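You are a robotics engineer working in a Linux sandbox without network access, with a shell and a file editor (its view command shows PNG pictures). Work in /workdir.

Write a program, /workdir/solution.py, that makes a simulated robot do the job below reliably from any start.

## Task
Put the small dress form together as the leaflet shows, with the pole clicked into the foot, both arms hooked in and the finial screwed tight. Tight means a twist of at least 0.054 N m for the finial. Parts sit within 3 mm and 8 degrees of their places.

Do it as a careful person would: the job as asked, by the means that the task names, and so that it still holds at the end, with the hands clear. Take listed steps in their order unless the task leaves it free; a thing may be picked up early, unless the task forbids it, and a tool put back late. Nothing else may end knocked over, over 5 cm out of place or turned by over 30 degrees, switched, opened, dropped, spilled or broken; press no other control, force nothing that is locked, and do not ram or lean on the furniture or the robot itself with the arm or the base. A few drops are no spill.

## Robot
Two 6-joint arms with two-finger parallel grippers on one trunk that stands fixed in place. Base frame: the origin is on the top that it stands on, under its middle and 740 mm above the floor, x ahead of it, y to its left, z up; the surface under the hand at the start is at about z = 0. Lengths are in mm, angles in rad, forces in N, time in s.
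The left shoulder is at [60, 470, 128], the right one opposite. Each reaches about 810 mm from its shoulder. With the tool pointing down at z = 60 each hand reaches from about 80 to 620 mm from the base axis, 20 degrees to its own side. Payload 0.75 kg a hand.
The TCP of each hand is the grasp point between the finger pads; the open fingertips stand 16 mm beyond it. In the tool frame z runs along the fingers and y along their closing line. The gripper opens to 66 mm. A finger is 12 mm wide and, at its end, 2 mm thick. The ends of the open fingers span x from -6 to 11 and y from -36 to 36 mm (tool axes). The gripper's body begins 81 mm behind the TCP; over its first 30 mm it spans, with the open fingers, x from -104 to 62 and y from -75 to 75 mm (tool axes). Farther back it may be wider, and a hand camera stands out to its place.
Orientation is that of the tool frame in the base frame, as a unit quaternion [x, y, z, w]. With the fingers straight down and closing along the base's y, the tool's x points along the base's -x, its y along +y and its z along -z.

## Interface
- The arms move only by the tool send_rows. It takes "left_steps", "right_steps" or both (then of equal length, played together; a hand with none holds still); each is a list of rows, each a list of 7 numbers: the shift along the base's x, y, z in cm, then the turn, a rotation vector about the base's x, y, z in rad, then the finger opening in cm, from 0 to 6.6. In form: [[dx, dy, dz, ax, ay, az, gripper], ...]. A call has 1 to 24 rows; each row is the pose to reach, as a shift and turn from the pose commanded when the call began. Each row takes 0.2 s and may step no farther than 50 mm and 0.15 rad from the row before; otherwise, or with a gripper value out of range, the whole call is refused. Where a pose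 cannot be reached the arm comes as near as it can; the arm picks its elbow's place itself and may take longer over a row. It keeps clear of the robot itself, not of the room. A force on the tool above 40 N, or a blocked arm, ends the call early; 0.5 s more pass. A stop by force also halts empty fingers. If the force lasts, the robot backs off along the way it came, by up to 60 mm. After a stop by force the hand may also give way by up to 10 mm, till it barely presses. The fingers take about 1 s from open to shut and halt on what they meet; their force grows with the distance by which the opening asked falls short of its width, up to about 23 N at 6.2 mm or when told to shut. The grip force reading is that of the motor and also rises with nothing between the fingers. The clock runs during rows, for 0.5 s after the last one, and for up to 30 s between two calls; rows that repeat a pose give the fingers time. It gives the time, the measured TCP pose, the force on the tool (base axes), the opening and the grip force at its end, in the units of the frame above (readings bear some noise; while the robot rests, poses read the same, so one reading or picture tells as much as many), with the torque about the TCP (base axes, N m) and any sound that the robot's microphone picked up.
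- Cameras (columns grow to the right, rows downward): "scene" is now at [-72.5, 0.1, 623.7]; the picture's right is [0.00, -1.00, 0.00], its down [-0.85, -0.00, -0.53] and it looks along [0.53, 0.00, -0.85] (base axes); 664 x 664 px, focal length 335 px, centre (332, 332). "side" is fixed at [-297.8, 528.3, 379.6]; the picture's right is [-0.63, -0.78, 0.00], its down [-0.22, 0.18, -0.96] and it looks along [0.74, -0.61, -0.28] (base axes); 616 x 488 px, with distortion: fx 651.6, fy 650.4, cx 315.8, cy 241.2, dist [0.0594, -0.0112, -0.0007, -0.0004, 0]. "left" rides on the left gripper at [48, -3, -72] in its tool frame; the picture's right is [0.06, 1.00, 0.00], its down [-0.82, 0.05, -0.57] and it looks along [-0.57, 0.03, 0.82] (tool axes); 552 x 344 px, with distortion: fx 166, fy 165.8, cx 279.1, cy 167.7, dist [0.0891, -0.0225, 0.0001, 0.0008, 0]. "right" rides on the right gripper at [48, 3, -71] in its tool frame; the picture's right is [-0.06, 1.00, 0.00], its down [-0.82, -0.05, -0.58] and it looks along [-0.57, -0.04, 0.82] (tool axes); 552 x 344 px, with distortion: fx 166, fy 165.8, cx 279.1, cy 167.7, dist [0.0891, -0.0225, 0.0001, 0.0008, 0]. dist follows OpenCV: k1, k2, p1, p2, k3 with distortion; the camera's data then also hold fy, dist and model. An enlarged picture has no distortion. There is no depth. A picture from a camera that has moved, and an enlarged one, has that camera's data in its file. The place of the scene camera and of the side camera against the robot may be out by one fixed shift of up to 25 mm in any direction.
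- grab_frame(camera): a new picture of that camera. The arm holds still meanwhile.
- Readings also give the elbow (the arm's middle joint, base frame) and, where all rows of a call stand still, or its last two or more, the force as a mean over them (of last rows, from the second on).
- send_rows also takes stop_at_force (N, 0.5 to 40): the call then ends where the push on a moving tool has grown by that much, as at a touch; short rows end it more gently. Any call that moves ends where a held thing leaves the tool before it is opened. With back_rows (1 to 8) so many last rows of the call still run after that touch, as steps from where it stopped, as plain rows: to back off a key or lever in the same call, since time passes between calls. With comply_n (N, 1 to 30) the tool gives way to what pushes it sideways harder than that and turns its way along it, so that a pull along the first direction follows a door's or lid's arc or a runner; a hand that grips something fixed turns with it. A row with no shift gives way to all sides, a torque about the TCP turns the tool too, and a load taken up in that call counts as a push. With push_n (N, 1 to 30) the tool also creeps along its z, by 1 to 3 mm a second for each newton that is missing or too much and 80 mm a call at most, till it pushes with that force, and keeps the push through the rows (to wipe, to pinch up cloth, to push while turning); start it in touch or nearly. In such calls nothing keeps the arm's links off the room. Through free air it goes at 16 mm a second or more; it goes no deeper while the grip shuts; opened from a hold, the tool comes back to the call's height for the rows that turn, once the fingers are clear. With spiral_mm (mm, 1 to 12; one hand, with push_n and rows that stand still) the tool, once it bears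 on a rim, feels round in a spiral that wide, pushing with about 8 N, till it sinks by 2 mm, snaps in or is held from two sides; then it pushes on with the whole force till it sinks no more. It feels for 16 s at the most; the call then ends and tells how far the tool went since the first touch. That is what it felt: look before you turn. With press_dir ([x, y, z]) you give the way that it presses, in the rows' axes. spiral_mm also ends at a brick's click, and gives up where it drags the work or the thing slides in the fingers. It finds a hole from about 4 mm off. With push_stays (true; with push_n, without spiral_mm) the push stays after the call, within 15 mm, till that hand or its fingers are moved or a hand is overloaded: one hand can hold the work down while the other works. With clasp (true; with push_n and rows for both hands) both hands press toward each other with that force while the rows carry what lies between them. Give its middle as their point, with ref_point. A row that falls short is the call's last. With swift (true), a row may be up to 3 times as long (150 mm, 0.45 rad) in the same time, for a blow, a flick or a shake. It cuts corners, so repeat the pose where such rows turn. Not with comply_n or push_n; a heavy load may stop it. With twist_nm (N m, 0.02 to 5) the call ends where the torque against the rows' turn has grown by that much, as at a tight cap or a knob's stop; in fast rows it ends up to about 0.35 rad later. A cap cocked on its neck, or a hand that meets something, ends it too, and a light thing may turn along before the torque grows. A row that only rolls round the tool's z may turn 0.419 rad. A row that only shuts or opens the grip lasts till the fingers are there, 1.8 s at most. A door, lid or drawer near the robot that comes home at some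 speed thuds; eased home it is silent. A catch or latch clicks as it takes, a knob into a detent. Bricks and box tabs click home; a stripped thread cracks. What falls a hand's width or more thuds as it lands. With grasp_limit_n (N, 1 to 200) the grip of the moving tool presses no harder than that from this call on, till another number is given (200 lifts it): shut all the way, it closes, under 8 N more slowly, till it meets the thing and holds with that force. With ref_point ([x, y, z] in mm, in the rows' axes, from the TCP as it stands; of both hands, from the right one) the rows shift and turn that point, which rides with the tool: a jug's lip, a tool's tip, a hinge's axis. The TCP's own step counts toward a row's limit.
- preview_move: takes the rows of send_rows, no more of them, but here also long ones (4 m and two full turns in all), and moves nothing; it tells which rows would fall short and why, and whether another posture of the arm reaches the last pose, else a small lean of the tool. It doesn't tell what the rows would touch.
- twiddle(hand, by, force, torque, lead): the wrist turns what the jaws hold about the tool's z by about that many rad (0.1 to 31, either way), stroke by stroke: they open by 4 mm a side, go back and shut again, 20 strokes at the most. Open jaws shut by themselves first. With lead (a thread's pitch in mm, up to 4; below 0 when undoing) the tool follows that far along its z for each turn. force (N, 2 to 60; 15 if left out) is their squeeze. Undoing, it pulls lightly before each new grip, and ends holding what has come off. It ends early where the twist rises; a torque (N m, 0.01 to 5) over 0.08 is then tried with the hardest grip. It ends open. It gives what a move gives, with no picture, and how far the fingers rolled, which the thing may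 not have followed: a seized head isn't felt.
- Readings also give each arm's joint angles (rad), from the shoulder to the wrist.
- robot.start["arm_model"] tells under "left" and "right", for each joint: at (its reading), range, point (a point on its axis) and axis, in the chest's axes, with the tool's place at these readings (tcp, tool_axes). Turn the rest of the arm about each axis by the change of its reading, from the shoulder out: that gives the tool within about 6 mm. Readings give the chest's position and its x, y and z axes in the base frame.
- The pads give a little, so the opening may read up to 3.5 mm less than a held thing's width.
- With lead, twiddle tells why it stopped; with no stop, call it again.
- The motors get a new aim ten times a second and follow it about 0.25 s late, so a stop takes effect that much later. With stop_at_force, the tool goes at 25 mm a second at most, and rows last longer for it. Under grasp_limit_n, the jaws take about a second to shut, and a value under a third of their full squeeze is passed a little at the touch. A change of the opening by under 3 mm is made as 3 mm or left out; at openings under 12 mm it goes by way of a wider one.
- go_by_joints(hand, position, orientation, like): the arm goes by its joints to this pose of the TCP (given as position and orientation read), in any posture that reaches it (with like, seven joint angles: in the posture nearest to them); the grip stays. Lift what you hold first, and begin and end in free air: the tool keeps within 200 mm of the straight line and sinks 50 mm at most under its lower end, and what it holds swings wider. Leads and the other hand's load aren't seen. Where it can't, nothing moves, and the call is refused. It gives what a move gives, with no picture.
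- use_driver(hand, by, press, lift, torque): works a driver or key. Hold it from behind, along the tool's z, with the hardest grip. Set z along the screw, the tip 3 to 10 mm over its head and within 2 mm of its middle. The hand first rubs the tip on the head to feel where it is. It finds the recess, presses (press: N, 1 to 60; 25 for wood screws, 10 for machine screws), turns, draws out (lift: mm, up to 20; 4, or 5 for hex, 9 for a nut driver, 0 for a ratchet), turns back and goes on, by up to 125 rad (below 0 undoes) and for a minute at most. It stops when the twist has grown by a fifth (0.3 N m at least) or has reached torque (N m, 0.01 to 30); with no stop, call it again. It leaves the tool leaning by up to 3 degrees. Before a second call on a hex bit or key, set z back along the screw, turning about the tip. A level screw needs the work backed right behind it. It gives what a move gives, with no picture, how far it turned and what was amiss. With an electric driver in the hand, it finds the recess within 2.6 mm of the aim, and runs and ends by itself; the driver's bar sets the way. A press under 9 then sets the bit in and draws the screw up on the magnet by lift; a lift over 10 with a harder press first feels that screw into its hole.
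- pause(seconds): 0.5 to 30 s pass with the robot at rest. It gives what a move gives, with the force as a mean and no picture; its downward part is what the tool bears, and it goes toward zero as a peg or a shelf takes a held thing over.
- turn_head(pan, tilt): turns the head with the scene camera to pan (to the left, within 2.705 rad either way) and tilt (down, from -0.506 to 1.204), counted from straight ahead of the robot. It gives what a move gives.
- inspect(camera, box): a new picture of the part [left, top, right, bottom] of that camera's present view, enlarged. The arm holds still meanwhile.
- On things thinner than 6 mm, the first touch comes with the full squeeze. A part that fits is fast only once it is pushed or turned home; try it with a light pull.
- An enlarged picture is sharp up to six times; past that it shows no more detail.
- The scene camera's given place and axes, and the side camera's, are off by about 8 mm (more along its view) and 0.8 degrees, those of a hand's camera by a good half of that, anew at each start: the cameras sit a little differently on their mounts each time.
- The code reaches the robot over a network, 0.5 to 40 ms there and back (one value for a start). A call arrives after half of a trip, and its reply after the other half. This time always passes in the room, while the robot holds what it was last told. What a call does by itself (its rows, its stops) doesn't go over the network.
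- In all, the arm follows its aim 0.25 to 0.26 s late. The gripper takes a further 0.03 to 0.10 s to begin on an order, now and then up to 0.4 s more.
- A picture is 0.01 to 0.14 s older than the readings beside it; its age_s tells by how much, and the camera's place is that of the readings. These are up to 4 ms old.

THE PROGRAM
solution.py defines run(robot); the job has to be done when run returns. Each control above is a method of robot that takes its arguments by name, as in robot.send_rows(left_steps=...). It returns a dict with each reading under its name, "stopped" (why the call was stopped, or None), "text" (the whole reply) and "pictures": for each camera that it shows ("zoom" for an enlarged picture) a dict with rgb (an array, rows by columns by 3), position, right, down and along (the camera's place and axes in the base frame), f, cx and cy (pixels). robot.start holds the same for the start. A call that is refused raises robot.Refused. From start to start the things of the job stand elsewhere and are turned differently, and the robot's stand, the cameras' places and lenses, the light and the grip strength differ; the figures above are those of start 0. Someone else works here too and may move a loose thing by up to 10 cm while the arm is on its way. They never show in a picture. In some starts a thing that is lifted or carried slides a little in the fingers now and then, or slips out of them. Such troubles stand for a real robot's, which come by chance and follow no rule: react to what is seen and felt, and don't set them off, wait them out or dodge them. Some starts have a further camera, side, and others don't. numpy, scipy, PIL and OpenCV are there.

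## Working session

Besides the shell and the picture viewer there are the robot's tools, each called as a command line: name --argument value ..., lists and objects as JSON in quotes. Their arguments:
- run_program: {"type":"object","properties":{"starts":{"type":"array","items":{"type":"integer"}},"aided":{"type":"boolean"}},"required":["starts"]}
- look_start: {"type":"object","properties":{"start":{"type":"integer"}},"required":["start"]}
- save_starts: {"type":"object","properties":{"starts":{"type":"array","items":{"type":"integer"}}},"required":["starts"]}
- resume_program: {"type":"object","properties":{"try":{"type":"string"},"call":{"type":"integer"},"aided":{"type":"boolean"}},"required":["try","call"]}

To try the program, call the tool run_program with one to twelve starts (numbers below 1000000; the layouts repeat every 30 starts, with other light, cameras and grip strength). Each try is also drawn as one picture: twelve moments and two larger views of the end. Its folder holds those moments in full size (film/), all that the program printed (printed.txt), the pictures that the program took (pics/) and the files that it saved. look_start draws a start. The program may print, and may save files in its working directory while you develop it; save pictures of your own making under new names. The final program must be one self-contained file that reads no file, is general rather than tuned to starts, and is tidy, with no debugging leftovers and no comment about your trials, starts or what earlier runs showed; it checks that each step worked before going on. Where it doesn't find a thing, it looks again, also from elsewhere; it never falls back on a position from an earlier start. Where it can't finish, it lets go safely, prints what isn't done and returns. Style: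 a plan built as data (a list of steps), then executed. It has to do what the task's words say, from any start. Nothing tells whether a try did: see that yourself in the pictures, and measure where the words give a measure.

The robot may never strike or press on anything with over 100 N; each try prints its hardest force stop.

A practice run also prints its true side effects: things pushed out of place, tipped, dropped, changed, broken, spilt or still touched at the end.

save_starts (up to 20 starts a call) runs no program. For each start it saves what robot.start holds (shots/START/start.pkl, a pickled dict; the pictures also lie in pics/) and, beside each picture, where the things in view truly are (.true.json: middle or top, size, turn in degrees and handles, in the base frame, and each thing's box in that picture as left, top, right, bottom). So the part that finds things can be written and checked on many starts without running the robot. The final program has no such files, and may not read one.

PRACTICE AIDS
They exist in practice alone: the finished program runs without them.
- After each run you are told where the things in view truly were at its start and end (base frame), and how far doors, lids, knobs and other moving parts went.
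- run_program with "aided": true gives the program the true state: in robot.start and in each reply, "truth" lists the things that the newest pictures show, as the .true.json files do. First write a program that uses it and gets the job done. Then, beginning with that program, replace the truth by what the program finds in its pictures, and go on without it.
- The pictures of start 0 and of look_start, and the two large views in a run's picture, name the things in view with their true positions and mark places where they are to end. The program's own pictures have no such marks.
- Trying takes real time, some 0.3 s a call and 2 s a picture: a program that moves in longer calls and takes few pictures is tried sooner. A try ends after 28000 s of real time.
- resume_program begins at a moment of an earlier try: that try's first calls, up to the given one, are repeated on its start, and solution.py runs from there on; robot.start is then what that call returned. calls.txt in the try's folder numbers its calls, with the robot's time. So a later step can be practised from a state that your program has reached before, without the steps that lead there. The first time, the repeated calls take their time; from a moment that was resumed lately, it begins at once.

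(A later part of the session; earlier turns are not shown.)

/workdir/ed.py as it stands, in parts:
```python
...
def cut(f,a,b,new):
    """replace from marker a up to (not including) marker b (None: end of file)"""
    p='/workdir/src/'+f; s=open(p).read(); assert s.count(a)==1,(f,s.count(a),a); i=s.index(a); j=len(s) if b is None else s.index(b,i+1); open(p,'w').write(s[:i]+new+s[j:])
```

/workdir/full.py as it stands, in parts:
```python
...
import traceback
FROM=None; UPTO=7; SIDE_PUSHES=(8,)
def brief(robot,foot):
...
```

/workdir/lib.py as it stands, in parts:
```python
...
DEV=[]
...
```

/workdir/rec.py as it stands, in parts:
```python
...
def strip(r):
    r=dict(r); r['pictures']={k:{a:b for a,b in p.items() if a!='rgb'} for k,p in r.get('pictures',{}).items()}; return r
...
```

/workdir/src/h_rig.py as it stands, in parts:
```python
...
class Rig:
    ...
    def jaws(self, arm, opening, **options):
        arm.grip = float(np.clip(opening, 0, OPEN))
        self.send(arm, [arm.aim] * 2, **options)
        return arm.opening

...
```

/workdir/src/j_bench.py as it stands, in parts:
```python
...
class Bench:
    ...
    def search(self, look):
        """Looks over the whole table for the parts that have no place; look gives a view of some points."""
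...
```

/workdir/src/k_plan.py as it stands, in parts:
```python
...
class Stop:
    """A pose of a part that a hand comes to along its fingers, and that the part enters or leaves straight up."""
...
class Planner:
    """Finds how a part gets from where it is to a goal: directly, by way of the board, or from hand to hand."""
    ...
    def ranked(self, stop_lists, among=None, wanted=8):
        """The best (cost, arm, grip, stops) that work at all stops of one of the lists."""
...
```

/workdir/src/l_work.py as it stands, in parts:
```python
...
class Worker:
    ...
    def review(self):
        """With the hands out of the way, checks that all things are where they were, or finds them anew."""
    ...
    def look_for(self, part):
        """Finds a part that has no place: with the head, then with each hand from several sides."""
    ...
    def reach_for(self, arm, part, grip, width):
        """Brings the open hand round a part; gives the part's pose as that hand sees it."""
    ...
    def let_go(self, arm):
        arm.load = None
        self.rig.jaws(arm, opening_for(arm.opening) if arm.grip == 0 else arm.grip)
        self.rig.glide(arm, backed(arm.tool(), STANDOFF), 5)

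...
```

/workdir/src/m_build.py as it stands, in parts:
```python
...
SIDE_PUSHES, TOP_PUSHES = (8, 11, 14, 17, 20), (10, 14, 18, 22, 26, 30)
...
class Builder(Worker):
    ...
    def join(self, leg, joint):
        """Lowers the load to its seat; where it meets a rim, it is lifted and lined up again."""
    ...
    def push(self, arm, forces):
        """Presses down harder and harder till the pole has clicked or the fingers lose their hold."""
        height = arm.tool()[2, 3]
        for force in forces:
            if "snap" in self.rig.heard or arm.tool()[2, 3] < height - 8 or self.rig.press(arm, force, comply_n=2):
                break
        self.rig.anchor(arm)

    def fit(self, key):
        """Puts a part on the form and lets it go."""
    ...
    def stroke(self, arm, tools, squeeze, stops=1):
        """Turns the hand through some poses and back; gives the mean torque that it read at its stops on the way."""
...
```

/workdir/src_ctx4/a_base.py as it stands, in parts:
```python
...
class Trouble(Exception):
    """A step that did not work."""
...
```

```bash
cd /workdir && cat src/m_build.py src/n_run.py; cat lib.py devc.py rec.py ed.py t13.py
```

```text
# ---------------------------------------------------------------- putting the form together

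STACK = ("stem", "hip", "waist", "chest", "shoulder", "neck", "plate", "finial")
THREAD_START, THREAD_END, THREAD_PITCH = 7.5, 1.5, 1.0
TIGHT = 0.085
SIDE_PUSHES, TOP_PUSHES = (8, 11, 14, 17, 20), (10, 14, 18, 22, 26, 30)


class Joint:
    """How a part goes onto its base, straight down to one of some seats (poses in the frame of the base).

    Its nose meets the base when it is mouth mm over the seat; from narrows on it fits closely.
    """

    def __init__(self, base, seats, mouth, narrows=None, nose=(0, 0, 0)):
        self.base, self.mouth, self.narrows, self.nose = base, mouth, narrows or mouth, np.array(nose)
        self.seats = [inv(base.place) @ seat for seat in seats]

    def places(self):
        return [self.base.place @ seat for seat in self.seats]


class Builder(Worker):
    """The steps of the leaflet."""

    def level(self, key):
        """The height at which a part of the stack stands."""
        below = sum(self.parts[k].height for k in STACK[:STACK.index(key)])
        return BOARD_TOP + SOCKET_TOP + below

    def joint(self, key):
        part, foot, pole, shoulder = (self.parts[k] for k in (key, "foot", "pole", "shoulder"))
        if key == "pole":
            seats = [foot.place @ pose((SOCKET_FLOOR + 0.6) * EZ) @ turn for turn in part.turns()]
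            return Joint(foot, seats, SOCKET_TOP - SOCKET_FLOOR - 0.6)
        if key in STACK:
            height = self.level(key) + THREAD_START * (key == "finial")
            seat = upright((*pole.centre()[:2], height), np.pi / 2 + wrap(yaw_of(foot.place), np.pi / 2))
            mouth = pole.place[2, 3] + POLE_LENGTH - height
            return Joint(pole, [seat @ turn for turn in part.turns()], mouth, (mouth - STUD_LENGTH) * (key != "finial"))
        seats = [shoulder.place @ turn @ pose((-ARM_HOLE, 0, shoulder.height)) for turn in shoulder.turns()]
        hooked = [p.place for p in self.bench.placed() if p.fitted and p.name == part.name]
        seats = [seat for seat in seats if all(norm(gap(seat, place)[:3]) > 20 for place in hooked)]
        return Joint(shoulder, seats, PEG_LENGTH, nose=-PEG_LENGTH * EZ)

    def line_up(self, arm, joint, seat, height, wide):
        """Brings the load to a height over its seat."""
        for round_ in range(4):
            tip = apply(shifted(joint.base.place @ seat, height * EZ), joint.nose)
            self.regard(arm, joint.base, tip + box((-32, 32), (-32, 32), (-30, 45)).corners, wide and not round_)
            place = shifted(joint.base.place @ seat, height * EZ)
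            miss = apply(place, joint.nose) - apply(arm.load.place, joint.nose)
            if norm(miss * (1, 1, 0.2)) < 1.0 and norm(gap(place, arm.load.place)[3:]) < 1.2 * DEG:
                break
            aim = shifted(place, EZ * (4 if wide and norm(miss[:2]) > 3 else 0))
            left = self.rig.settle(arm, aim @ inv(arm.held), 0.6, 6, apply(arm.held, joint.nose), (1, 1, 0.15))
            log("line up", round_, miss, left)  # DEV

    def join(self, leg, joint):
        """Lowers the load to its seat; where it meets a rim, it is lifted and lined up again."""
        arm, base, random = leg.arm, joint.base, np.random.default_rng(len(leg.arm.load.tried))
        seat = inv(base.place) @ leg.stop.place
        self.go(arm, arm.readings_for(shifted(leg.stop.place, (joint.mouth + 16) * EZ) @ inv(arm.held)))
        hover, entered = joint.mouth + 6, max(joint.narrows - 4, joint.narrows / 2)
        for attempt in range(8):
            self.line_up(arm, joint, seat, hover, hover > joint.mouth)
            if leg.slipped() and hover > joint.mouth:
                raise Trouble(f"the {arm.load.name} has slid in the fingers")
            aside = np.r_[random.normal(0, 0.1 * attempt, 2), 0]
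            height = self.sink(arm, shifted(base.place @ seat, aside), entered - 1, 3, 11, 0.3)
            if height < entered:
                for _ in range(3):
                    if height > 3:
                        self.ease(arm)
                        height = self.sink(arm, base.place @ seat, 2, 12 if height < 30 else 20, 13)
                self.ease(arm)
                self.regard(arm, wide=False)
                height = gap(arm.load.place, base.place @ seat)[2]
                if height < min(7, entered):
                    return base.place @ seat
            hover = (joint.narrows if height < joint.mouth - 6 else joint.mouth) + 6
            self.ease(arm)
            self.rig.glide(arm, shifted(arm.tool(), (hover + 1 - height) * EZ), 4)
        arm.load.tried.append(leg.grip)
        raise Trouble(f"the {arm.load.name} does not go in")

    def sits(self, part, seat, arm=None):
        """Looks, with the head and perhaps a hand, whether a part sits at a seat, and if so notes it there."""
        points = apply(seat, part.skin)
        points = np.vstack([points - 10, points + 10])
        views, slack = self.views(arm, points) if arm else ([self.rig.scene_view(points)], 0.3)
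        blockers = self.bench.blockers(part)
        fit = fit_shapes([(part.shape, seat, part.doubt([1, 1, 2], (1.5, 1.5, 3)))], views, blockers, slack=slack)[0]
        miss = gap(fit.place, seat)
        log("sits", part.name, round(fit.share, 2), miss / spread(1, 1))  # DEV
        show(views, [(part, fit)], blockers)  # DEV
        if fit.share > 0.5 and norm(gap(fit.place @ pose(part.middle), seat @ pose(part.middle)) / spread(4.5, 10)) < 1:
            part.place = fit.place if part.name == "padded arm" else upright(seat[:3, 3], yaw_of(fit.place))
            part.fitted = True
        return part.fitted

    def bring(self, key):
        """Brings a part to its seat; gives the arm that holds it there, and the seat."""
        part = self.parts[key]
        self.review()
        self.look_for(self.parts["foot"])
        self.parts["foot"].fitted = True
        joint = self.joint(key)
        if part.place is None and not any(self.sits(part, place) for place in joint.places()[:2]):
            self.look_for(part)
        if part.fitted:
            return None, part.place
        leg = self.fetch(part, [Stop(place, joint.mouth + 12, "goal") for place in joint.places()])
        return leg.arm, self.join(leg, joint)

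    def push(self, arm, forces):
        """Presses down harder and harder till the pole has clicked or the fingers lose their hold."""
        height = arm.tool()[2, 3]
        for force in forces:
            if "snap" in self.rig.heard or arm.tool()[2, 3] < height - 8 or self.rig.press(arm, force, comply_n=2):
                break
        self.rig.anchor(arm)

    def fit(self, key):
        """Puts a part on the form and lets it go."""
        arm, seat = self.bring(key)
        if arm:
            if key == "pole":
                self.push(arm, SIDE_PUSHES)
            self.let_go(arm)
            if not self.sits(self.parts[key], seat, arm):
                self.parts[key].place = None
                raise Trouble(f"the {self.parts[key].name} does not sit right")

    def hook(self, key):
        """Hooks in a padded arm: the one beyond the foot first, since it can reach one side only."""
        loose = [k for k, part in self.parts.items() if part.name == "padded arm" and not part.fitted]
        rank = {k: (self.holder(self.parts[k]) is not None, self.parts[k].place is not None and
                    self.parts[k].centre()[0] > 0) for k in loose}
        self.fit(max(loose, key=rank.get))

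    def click(self, key):
        """Where the pole has not clicked under a hold on its sides, takes it by the stud and bears on its shoulder."""
        if "snap" not in self.rig.heard:
            pole = self.parts[key]
            pole.place, pole.fitted = None, False
            self.fit(key)
            planner = Planner(self.bench, pole, [], STUD_HOLD)
            options = planner.ranked([(Stop(pole.place, 0, "goal"),)])
            if not options:
                raise Trouble("the top of the pole is out of reach")
            leg = planner.leg(options[0])
            self.reach_for(leg.arm, pole, leg.grip, leg.width)
            if self.rig.jaws(leg.arm, 0, grasp_limit_n=200) > 2:
                self.push(leg.arm, TOP_PUSHES)
            self.let_go(leg.arm)
        if "snap" not in self.rig.heard:
            raise Trouble("the pole did not click")

    def stroke(self, arm, tools, squeeze, stops=1):
        """Turns the hand through some poses and back; gives the mean torque that it read at its stops on the way."""
        rig, joints, readings = self.rig, arm.readings_for(tools), []
        rig.settle(arm, tools[0], 1.0, 4)
        if squeeze and not 22 < rig.jaws(arm, 0, grasp_limit_n=squeeze) < 30:
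            raise Trouble("the fingers did not get the finial")
        for piece in np.array_split(joints[1:], stops):
            stopped = rig.drive(arm, piece, learn=False)
            readings.append(arm.twist)
            if stopped:
                break
        rig.jaws(arm, opening_for(27))
        rig.drive(arm, joints[travel(joints, arm.joints).argmin()::-1])
        return np.mean(readings)

    def tighten(self, key):
        """Screws the finial down in strokes about its axis, with a light grip that slips when it is home.

        The twist is what the torque reads more in a firm stroke than in one with open fingers.
        """
        self.review()
        finial = self.parts[key]
        arm = min(self.arms, key=lambda arm: norm(apply(arm.base(), arm.shoulder) - finial.centre()))
        outward = finial.centre() - apply(arm.base(), arm.shoulder)
        azimuths = np.arctan2(outward[1], outward[0]) + np.linspace(45, -45, 19) * DEG
        grips = np.array([aimed(13 * EZ, azimuth, 30 * DEG) @ pose((-3.5, 0, -9)) for azimuth in azimuths])
        finial.place = pose(finial.place[:3, 3])
        self.reach_for(arm, finial, grips[0], 27)
        squeezes = [13, 13, 13, 16, 19, 23]
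        for _ in range(8):
            ends = []
            for run in (grips, grips[::-1]):
                self.rig.drive(arm, arm.readings_for(pose(finial.place[:3, 3]) @ run))
                ends.append(self.spot(arm, finial, run is grips)[:3, 3])
            tools = np.array([pose(centre) for centre in np.linspace(ends[1], ends[0], len(grips))]) @ grips
            left = finial.place[2, 3] - self.level(key) - THREAD_END
            log("finial left", left)  # DEV
            strokes = int(np.clip(4 * left / THREAD_PITCH + 3, 3, 9))
            for _ in range(strokes):
                self.stroke(arm, tools, 7)
            finial.place = shifted(finial.place, -min(left, strokes * THREAD_PITCH / 4) * EZ)
            if left < 2:
                twist = np.mean([self.stroke(arm, tools[:9], squeezes[0], 8) - self.stroke(arm, tools[:9], 0, 8)
                                 for _ in range(2)])
                log("twist", squeezes[0], twist)  # DEV
                squeezes = squeezes[1:] or squeezes
                if twist > TIGHT:
                    return self.let_go(arm)
        raise Trouble("the finial does not get tight")

    def inspect(self):
        """With the hands clear, looks whether all parts are still on the form."""
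        self.review()
        strays = self.bench.strays(self.bench.form())
        if strays:
            raise Trouble("not seen in place: " + ", ".join(part.name for part in strays))

    def stand_down(self):
        """Lays down what the hands hold and takes them out of the way."""
        for arm in self.arms:
            if arm.load:
                self.set_aside(arm)
        self.park(*self.arms)
# ---------------------------------------------------------------- the plan

ATTEMPTS = 6
PLAN = [
    ("find the board", Builder.clear_view),
    ("find the parts", Builder.find_parts),
    ("measure the left arm", Builder.calibrate, "left"),
    ("measure the right arm", Builder.calibrate, "right"),
    ("set the pole into the foot", Builder.fit, "pole"),
    ("click the pole home", Builder.click, "pole"),
    ("slide on the stem", Builder.fit, "stem"),
    ("slide on the hip block", Builder.fit, "hip"),
    ("slide on the waist block", Builder.fit, "waist"),
    ("slide on the chest block", Builder.fit, "chest"),
    ("slide on the shoulder block", Builder.fit, "shoulder"),
    ("hook in the first arm", Builder.hook, "first arm"),
    ("hook in the second arm", Builder.hook, "second arm"),
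    ("slide on the neck block", Builder.fit, "neck"),
    ("slide on the neck plate", Builder.fit, "plate"),
    ("set the finial on the pole", Builder.fit, "finial"),
    ("screw the finial tight", Builder.tighten, "finial"),
    ("check the form", Builder.inspect),
]


def succeeds(builder, title, action, *arguments):
    try:
        action(builder, *arguments)
    except (Trouble, builder.rig.robot.Refused) as trouble:
        print(f"{title}: {trouble}")
        return False
    return True


def carry_out(builder, step):
    for _ in range(ATTEMPTS):
        if succeeds(builder, *step):
            return True
        trouble_hook(builder, step)  # DEV
        succeeds(builder, "get clear", Builder.recover)
    return False


def run(robot):
    builder = Builder(robot)
    for number, step in enumerate(PLAN):
        if not carry_out(builder, step):
            succeeds(builder, "let go", Builder.stand_down)
            print("Not done:", "; ".join(title for title, *_ in PLAN[number:]))
            return
    print("The dress form is together.")
import glob,pickle,sys,time; sys.path.insert(0,"/workdir")
for _f in sorted(glob.glob('/workdir/src/*.py')): exec(compile(open(_f).read(),_f,'exec'))
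from PIL import Image
from mont import mont
np.set_printoptions(precision=2,suppress=True,linewidth=200)
def campose(p):
    R=np.array([p['right'],p['down'],p['along']]).T; u,_,vt=np.linalg.svd(R); return pose(p['position'],u@vt)
def pinhole(p): return p
def dots(view,pts,col=(0,255,0),im=None,S=2):
    if im is None: im=cv2.resize(view.rgb.astype(np.uint8),None,fx=S,fy=S,interpolation=cv2.INTER_CUBIC)
    pts=np.asarray(pts)
    if len(pts)==0: return im
    uv=view.project(pts)[view.depth(pts)>5] if pts.shape[1]==3 else pts
    for u in uv[view.inside(uv)]: cv2.circle(im,tuple(np.round(((u+.5)*S-.5)*16).astype(int).tolist()),16,col,-1,cv2.LINE_AA,4)
    return im
def overlay(view,shape,place,blockers=(),im=None,S=2,col=(0,255,0)):
    return dots(view,seen_pieces(shape,place,view,blockers)[1],col,im,S)
def crop(view,im,pts,S=2,pad=25,size=400):
    uv=(view.project(pts)+.5)*S; lo=uv.min(0)-pad;hi=uv.max(0)+pad;c=(lo+hi)/2;h=(hi-lo).max()/2
    return Image.fromarray(im).crop(tuple(int(x) for x in(*(c-h),*(c+h)))).resize((size,size),Image.LANCZOS)
DEV=[]
T0=time.process_time(); T1=time.time()
def log(*a): print(*[np.round(x,1).tolist() if isinstance(x,np.ndarray) else round(float(x),2) if isinstance(x,float) else x for x in a],flush=True)
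NSHOW=[0]; DUMP=[]
def show(views,fits,blockers):
    ims=[]
    for k,v in enumerate(views):
        im=None
        for (p,f),col in zip(fits,((0,255,0),(255,0,255),(0,255,255))): im=overlay(v,p.shape,shifted(f.place,f.shifts[k]),blockers,im,1,col)
        ims.append(Image.fromarray(im))
    if DUMP: pickle.dump((NSHOW[0]+1,[(cv2.imencode('.png',v.rgb.astype(np.uint8))[1],v.f,v.centre,v.camera) for v in views],[(p.name,f.place,f.shifts,f.share) for p,f in fits],[h.corners for h in blockers]),open('fits.pkl','ab'))
    NSHOW[0]+=1; mont(ims,'fit%03d.jpg'%NSHOW[0],len(ims),1)
    print('[f%d]'%NSHOW[0],end='')
# dev helpers on top of lib (exec after lib)
from rec import *
def truth_place(t,foot):
    return np.array(t['centre'])-foot
def foot_of(robot): return np.array([t for t in robot.start['truth'] if 'foot' in t['name']][0]['centre'])*(1,1,0)
def park(rig):
    for arm in rig.arms:
        u=arm.joints.copy(); u[1]-=.25
        rig.follow(arm,[arm.joints,u,arm.readings_for(aimed((230,arm.sign*400,330),0,0))]); rig.anchor(arm); arm.park=arm.joints
    rig.note(rig.robot.turn_head(pan=0.0,tilt=1.0)); rig.place_robot()
def check(bench,truth,foot):
    out=[]
    for k,p in bench.parts.items():
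        T=[t for t in truth if p.name in t['name']]
        if p.place is None: out.append(k+' MISSING'); continue
        if not T: out.append(k+' ?'); continue
        t=min(T,key=lambda t:norm(t['centre']-foot-p.centre())); e=p.centre()-(t['centre']-foot)
        dy=wrap(yaw_of(p.place)-t['yaw']*DEG,2*np.pi/p.fold)/DEG if k!='finial' and 'arm' not in k else 0
        dt=lean_of(p.place)/DEG-t['tilt']
        if norm(e)>1.6 or abs(dy)>2 or abs(dt)>3: out.append('%s %s yaw %.0f tilt %.0f/%d'%(k,e.round(1),dy,lean_of(p.place)/DEG,t['tilt']))
    return out
def pack(v): return dict(rgb=v.rgb.astype(np.uint8),f=v.f,cx=v.centre[0]+.5,cy=v.centre[1]+.5),v.camera
def save_state(w,name):
    """everything the worker knows, to go on from with resume_program"""
    r=w.rig.robot; w.rig.robot=None
    st=dict(arms=[{k:v for k,v in a.__dict__.items() if k!='load'} for a in w.arms],loads=[next((k for k,p in w.parts.items() if p is a.load),None) for a in w.arms],
      foot0=getattr(w,'foot0',None),places={k:(p.place,p.fitted) for k,p in w.parts.items()},cam=w.rig.scene_camera,fixed=[h.corners for h in w.bench.fixed],plain=w.rig.plain,
      homes=[w.homes[a] for a in w.arms],start={k:v for k,v in r.start.items()},call=r.n,heard=w.rig.heard)
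    w.rig.robot=r; pickle.dump(st,open(name+'.state','wb')); log('STATE',name,'call',r.n)
def load_state(robot,f,cls=None):
    st=pickle.load(open('/workdir/runs/'+f+'.state','rb')); robot.start=st['start']; robot.n=st.get('call',0); w=(cls or Builder)(robot)
    for a,d,l,h in zip(w.arms,st['arms'],st['loads'],st['homes']): a.__dict__.update(d); a.load=w.parts.get(l); w.homes[a]=h
    for k,p in w.parts.items(): p.place,p.fitted=st['places'][k]
    w.rig.scene_camera=st['cam']; w.bench.fixed=[Hull(c) for c in st['fixed']]; w.foot0=st.get('foot0',np.array((380,-40,0))); w.rig.plain=st['plain']; w.rig.heard=st.get('heard','snap')
    return w

def tr(robot,foot,*names): return [(t['name'][:8],(np.array(t['centre'])-foot).tolist(),t['tilt'],t['yaw']) for t in robot.last.get('truth',[]) if any(n in t['name'] for n in names)]
def resume(robot,f):
    now=robot.start; robot=Recorder(robot); w=load_state(robot,f); w.rig.note(now); return robot,w
def load_fits(d):
    f=open('/workdir/runs/'+d+'/fits.pkl','rb'); out={}
    while True:
        try: n,vs,fs,bl=pickle.load(f)
        except EOFError: return out
        out[n]=(vs,fs,bl)
def unpack(rec):
    vs,fs,bl=rec; return [View(dict(rgb=cv2.imdecode(b,1),f=f,cx=c[0]+.5,cy=c[1]+.5),cam) for b,f,c,cam in vs],fs,[Hull(c) for c in bl]
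import pickle,glob,numpy as np,copy,os
from PIL import Image
def strip(r):
    r=dict(r); r['pictures']={k:{a:b for a,b in p.items() if a!='rgb'} for k,p in r.get('pictures',{}).items()}; return r
class Recorder:
    def __init__(s,robot):
        s._r=robot; s.start=robot.start; s.Refused=robot.Refused; s.n=0; s.f=open('rec.pkl','wb'); s.last=robot.start; s.truth={}
        pickle.dump(('start',{},strip(robot.start)),s.f)
    def __getattr__(s,name):
        def call(**k):
            s.n+=1
            try: r=getattr(s._r,name)(**k)
            except s.Refused as e: pickle.dump((name,k,{'refused':str(e)}),s.f); s.f.flush(); raise
            pickle.dump((name,k,strip(r)),s.f); s.f.flush(); s.last=r
            for t in r.get('truth',[]):
                if 'leaflet' not in t['name']: s.truth[t['name'],sum(u['name']==t['name'] and u['centre']<t['centre'] for u in r['truth'])]=t
            return r
        return call
def load(d):
    f=open(d+'/rec.pkl','rb'); L=[]
    while True:
        try: L.append(pickle.load(f))
        except Exception: return L
class End(BaseException): pass
class Replay:
    class Refused(Exception): pass
    def __init__(s,d,stop=10**9):
        s.d=d; s.L=load(d); s.n=0; s.stop=stop; s.files={}
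        for f in sorted(glob.glob(d+'/pics/*.png'),key=lambda f:int(os.path.basename(f).split('_')[0])): s.files.setdefault(os.path.basename(f).split('_')[1][:-4],[]).append(f)
        s.start=s.fill(s.L[0][2]); s.last=s.start
    def fill(s,r):
        r=copy.deepcopy(r)
        for k,p in r['pictures'].items(): s.file=s.files[k].pop(0); p['rgb']=np.array(Image.open(s.file).convert('RGB'))
        return r
    def __getattr__(s,name):
        def call(**k):
            s.n+=1
            if s.n>=min(len(s.L),s.stop): raise End()
            n,kk,r=s.L[s.n]
            if n!=name: print('replay diverged at',s.n,n,name); raise End()
            if 'refused' in r: raise s.Refused(r['refused'])
            s.last=s.fill(r); return s.last
        return call
def sub(f,a,b):
    p='/workdir/src/'+f; s=open(p).read(); assert s.count(a)==1,(f,s.count(a),a); open(p,'w').write(s.replace(a,b))
def cut(f,a,b,new):
    """replace from marker a up to (not including) marker b (None: end of file)"""
    p='/workdir/src/'+f; s=open(p).read(); assert s.count(a)==1,(f,s.count(a),a); i=s.index(a); j=len(s) if b is None else s.index(b,i+1); open(p,'w').write(s[:i]+new+s[j:])
from rec import *
import sys
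np.set_printoptions(precision=1,suppress=True,linewidth=220)
L=load('runs/'+sys.argv[1]); a,b=int(sys.argv[2]),int(sys.argv[3]); names=sys.argv[4:]
for n,(c,k,r) in enumerate(L):
    if a<=n<=b:
        side='left' if 'left_steps' in k else 'right' if 'right_steps' in k else k.get('hand')
        if side:
            st=k.get(side+'_steps')
            print(n,c,side,len(st) if st else '',np.array(st[-1])*[10,10,10,57.3,57.3,57.3,10] if st else '',{x:y for x,y in k.items() if 'steps' not in x and x not in('position','orientation','hand')},'->',np.array(r.get(side+'_position',0)),'F',np.array(r.get(side+'_contact_force',0)),'w',r.get(side+'_gripper_width'),r.get(side+'_finger_force'),r.get('stopped') or '',r.get('heard') or '')
        else: print(n,c,k.get('camera'))
        for t in r.get('truth',[]):
            if any(x in t['name'] for x in names): print('       ',t['name'],t['centre'],t['tilt'],t['yaw'])
```

```bash
cd /workdir && python3 - <<'E'
from ed import *
cut('m_build.py','    def click(self, key):','    def stroke(','''    def bear_on(self, pole):
        """Takes the standing pole by its stud and bears on its shoulder."""
        planner = Planner(self.bench, pole, [], STUD_HOLD)
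        options = planner.ranked([(Stop(pole.place, 0, "goal"),)])
        if not options:
            raise Trouble("the top of the pole is out of reach")
        leg = planner.leg(options[0])
        self.reach_for(leg.arm, pole, leg.grip, leg.width)
        if self.rig.jaws(leg.arm, 0, grasp_limit_n=200) > 2:
            self.push(leg.arm, TOP_PUSHES)
        self.let_go(leg.arm)

    def click(self, key):
        """Where the pole has not clicked under a hold on its sides, pushes it home from above."""
        pole = self.parts[key]
        if "snap" not in self.rig.heard:
            pole.place, pole.fitted = None, False
            self.review()
            self.look_for(pole)
            if pole.fitted:
                self.bear_on(pole)
            else:
                self.fit(key)
        if "snap" not in self.rig.heard:
            raise Trouble("the pole did not click")

''')
E
cat > build.py <<'E'
"""src/*.py -> final.py (without DEV lines); checks line lengths and leftovers"""
import glob,re,sys,ast
parts=[]
for f in sorted(glob.glob('/workdir/src/*.py')):
    L=[l for l in open(f).read().split('\n') if not l.rstrip().endswith('# DEV')]
    parts.append('\n'.join(L).strip('\n'))
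s='\n\n\n'.join(parts)+'\n'
ast.parse(s)
for n,l in enumerate(s.split('\n'),1):
    if len(l)>120: print('LONG',n,l)
    if re.search(r'\b(log|show|trouble_hook)\(',l) and 'np.log' not in l: print('LEFT',n,l)
open('/workdir/final.py','w').write(s); print(len(s.split('\n')),'lines')
E
python3 build.py; python3 -c "exec(open('lib.py').read()); k=kit(); print('ok')"; python3 -m pyflakes final.py 2>&1 | head; sed -i 's/^FROM=None; UPTO=7; SIDE_PUSHES=(8,)/FROM=None; UPTO=99/' full.py; cp full.py solution.py; free -m; nproc; df -h /workdir | tail -1; du -sh runs
```

```text
LONG 1169             guess = shifted(guess, outline_shift(views[1], landmarks, hand, 10 * np.arange(-min(reach, 7), min(reach, 7) + 1)))
LONG 1878                 fits = max([fits] + others, key=lambda some: some[0].evidence + (8 + 0.05 * some[0].count) * (some is fits))
2259 lines
ok
python3.13: No module named pyflakes
               total        used        free      shared  buff/cache   available
Mem:            3984         353        3566          13         292        3631
Swap:              0           0           0
2
/dev/vda        252G  3.7G   78G   5% /
2.1G	runs
```

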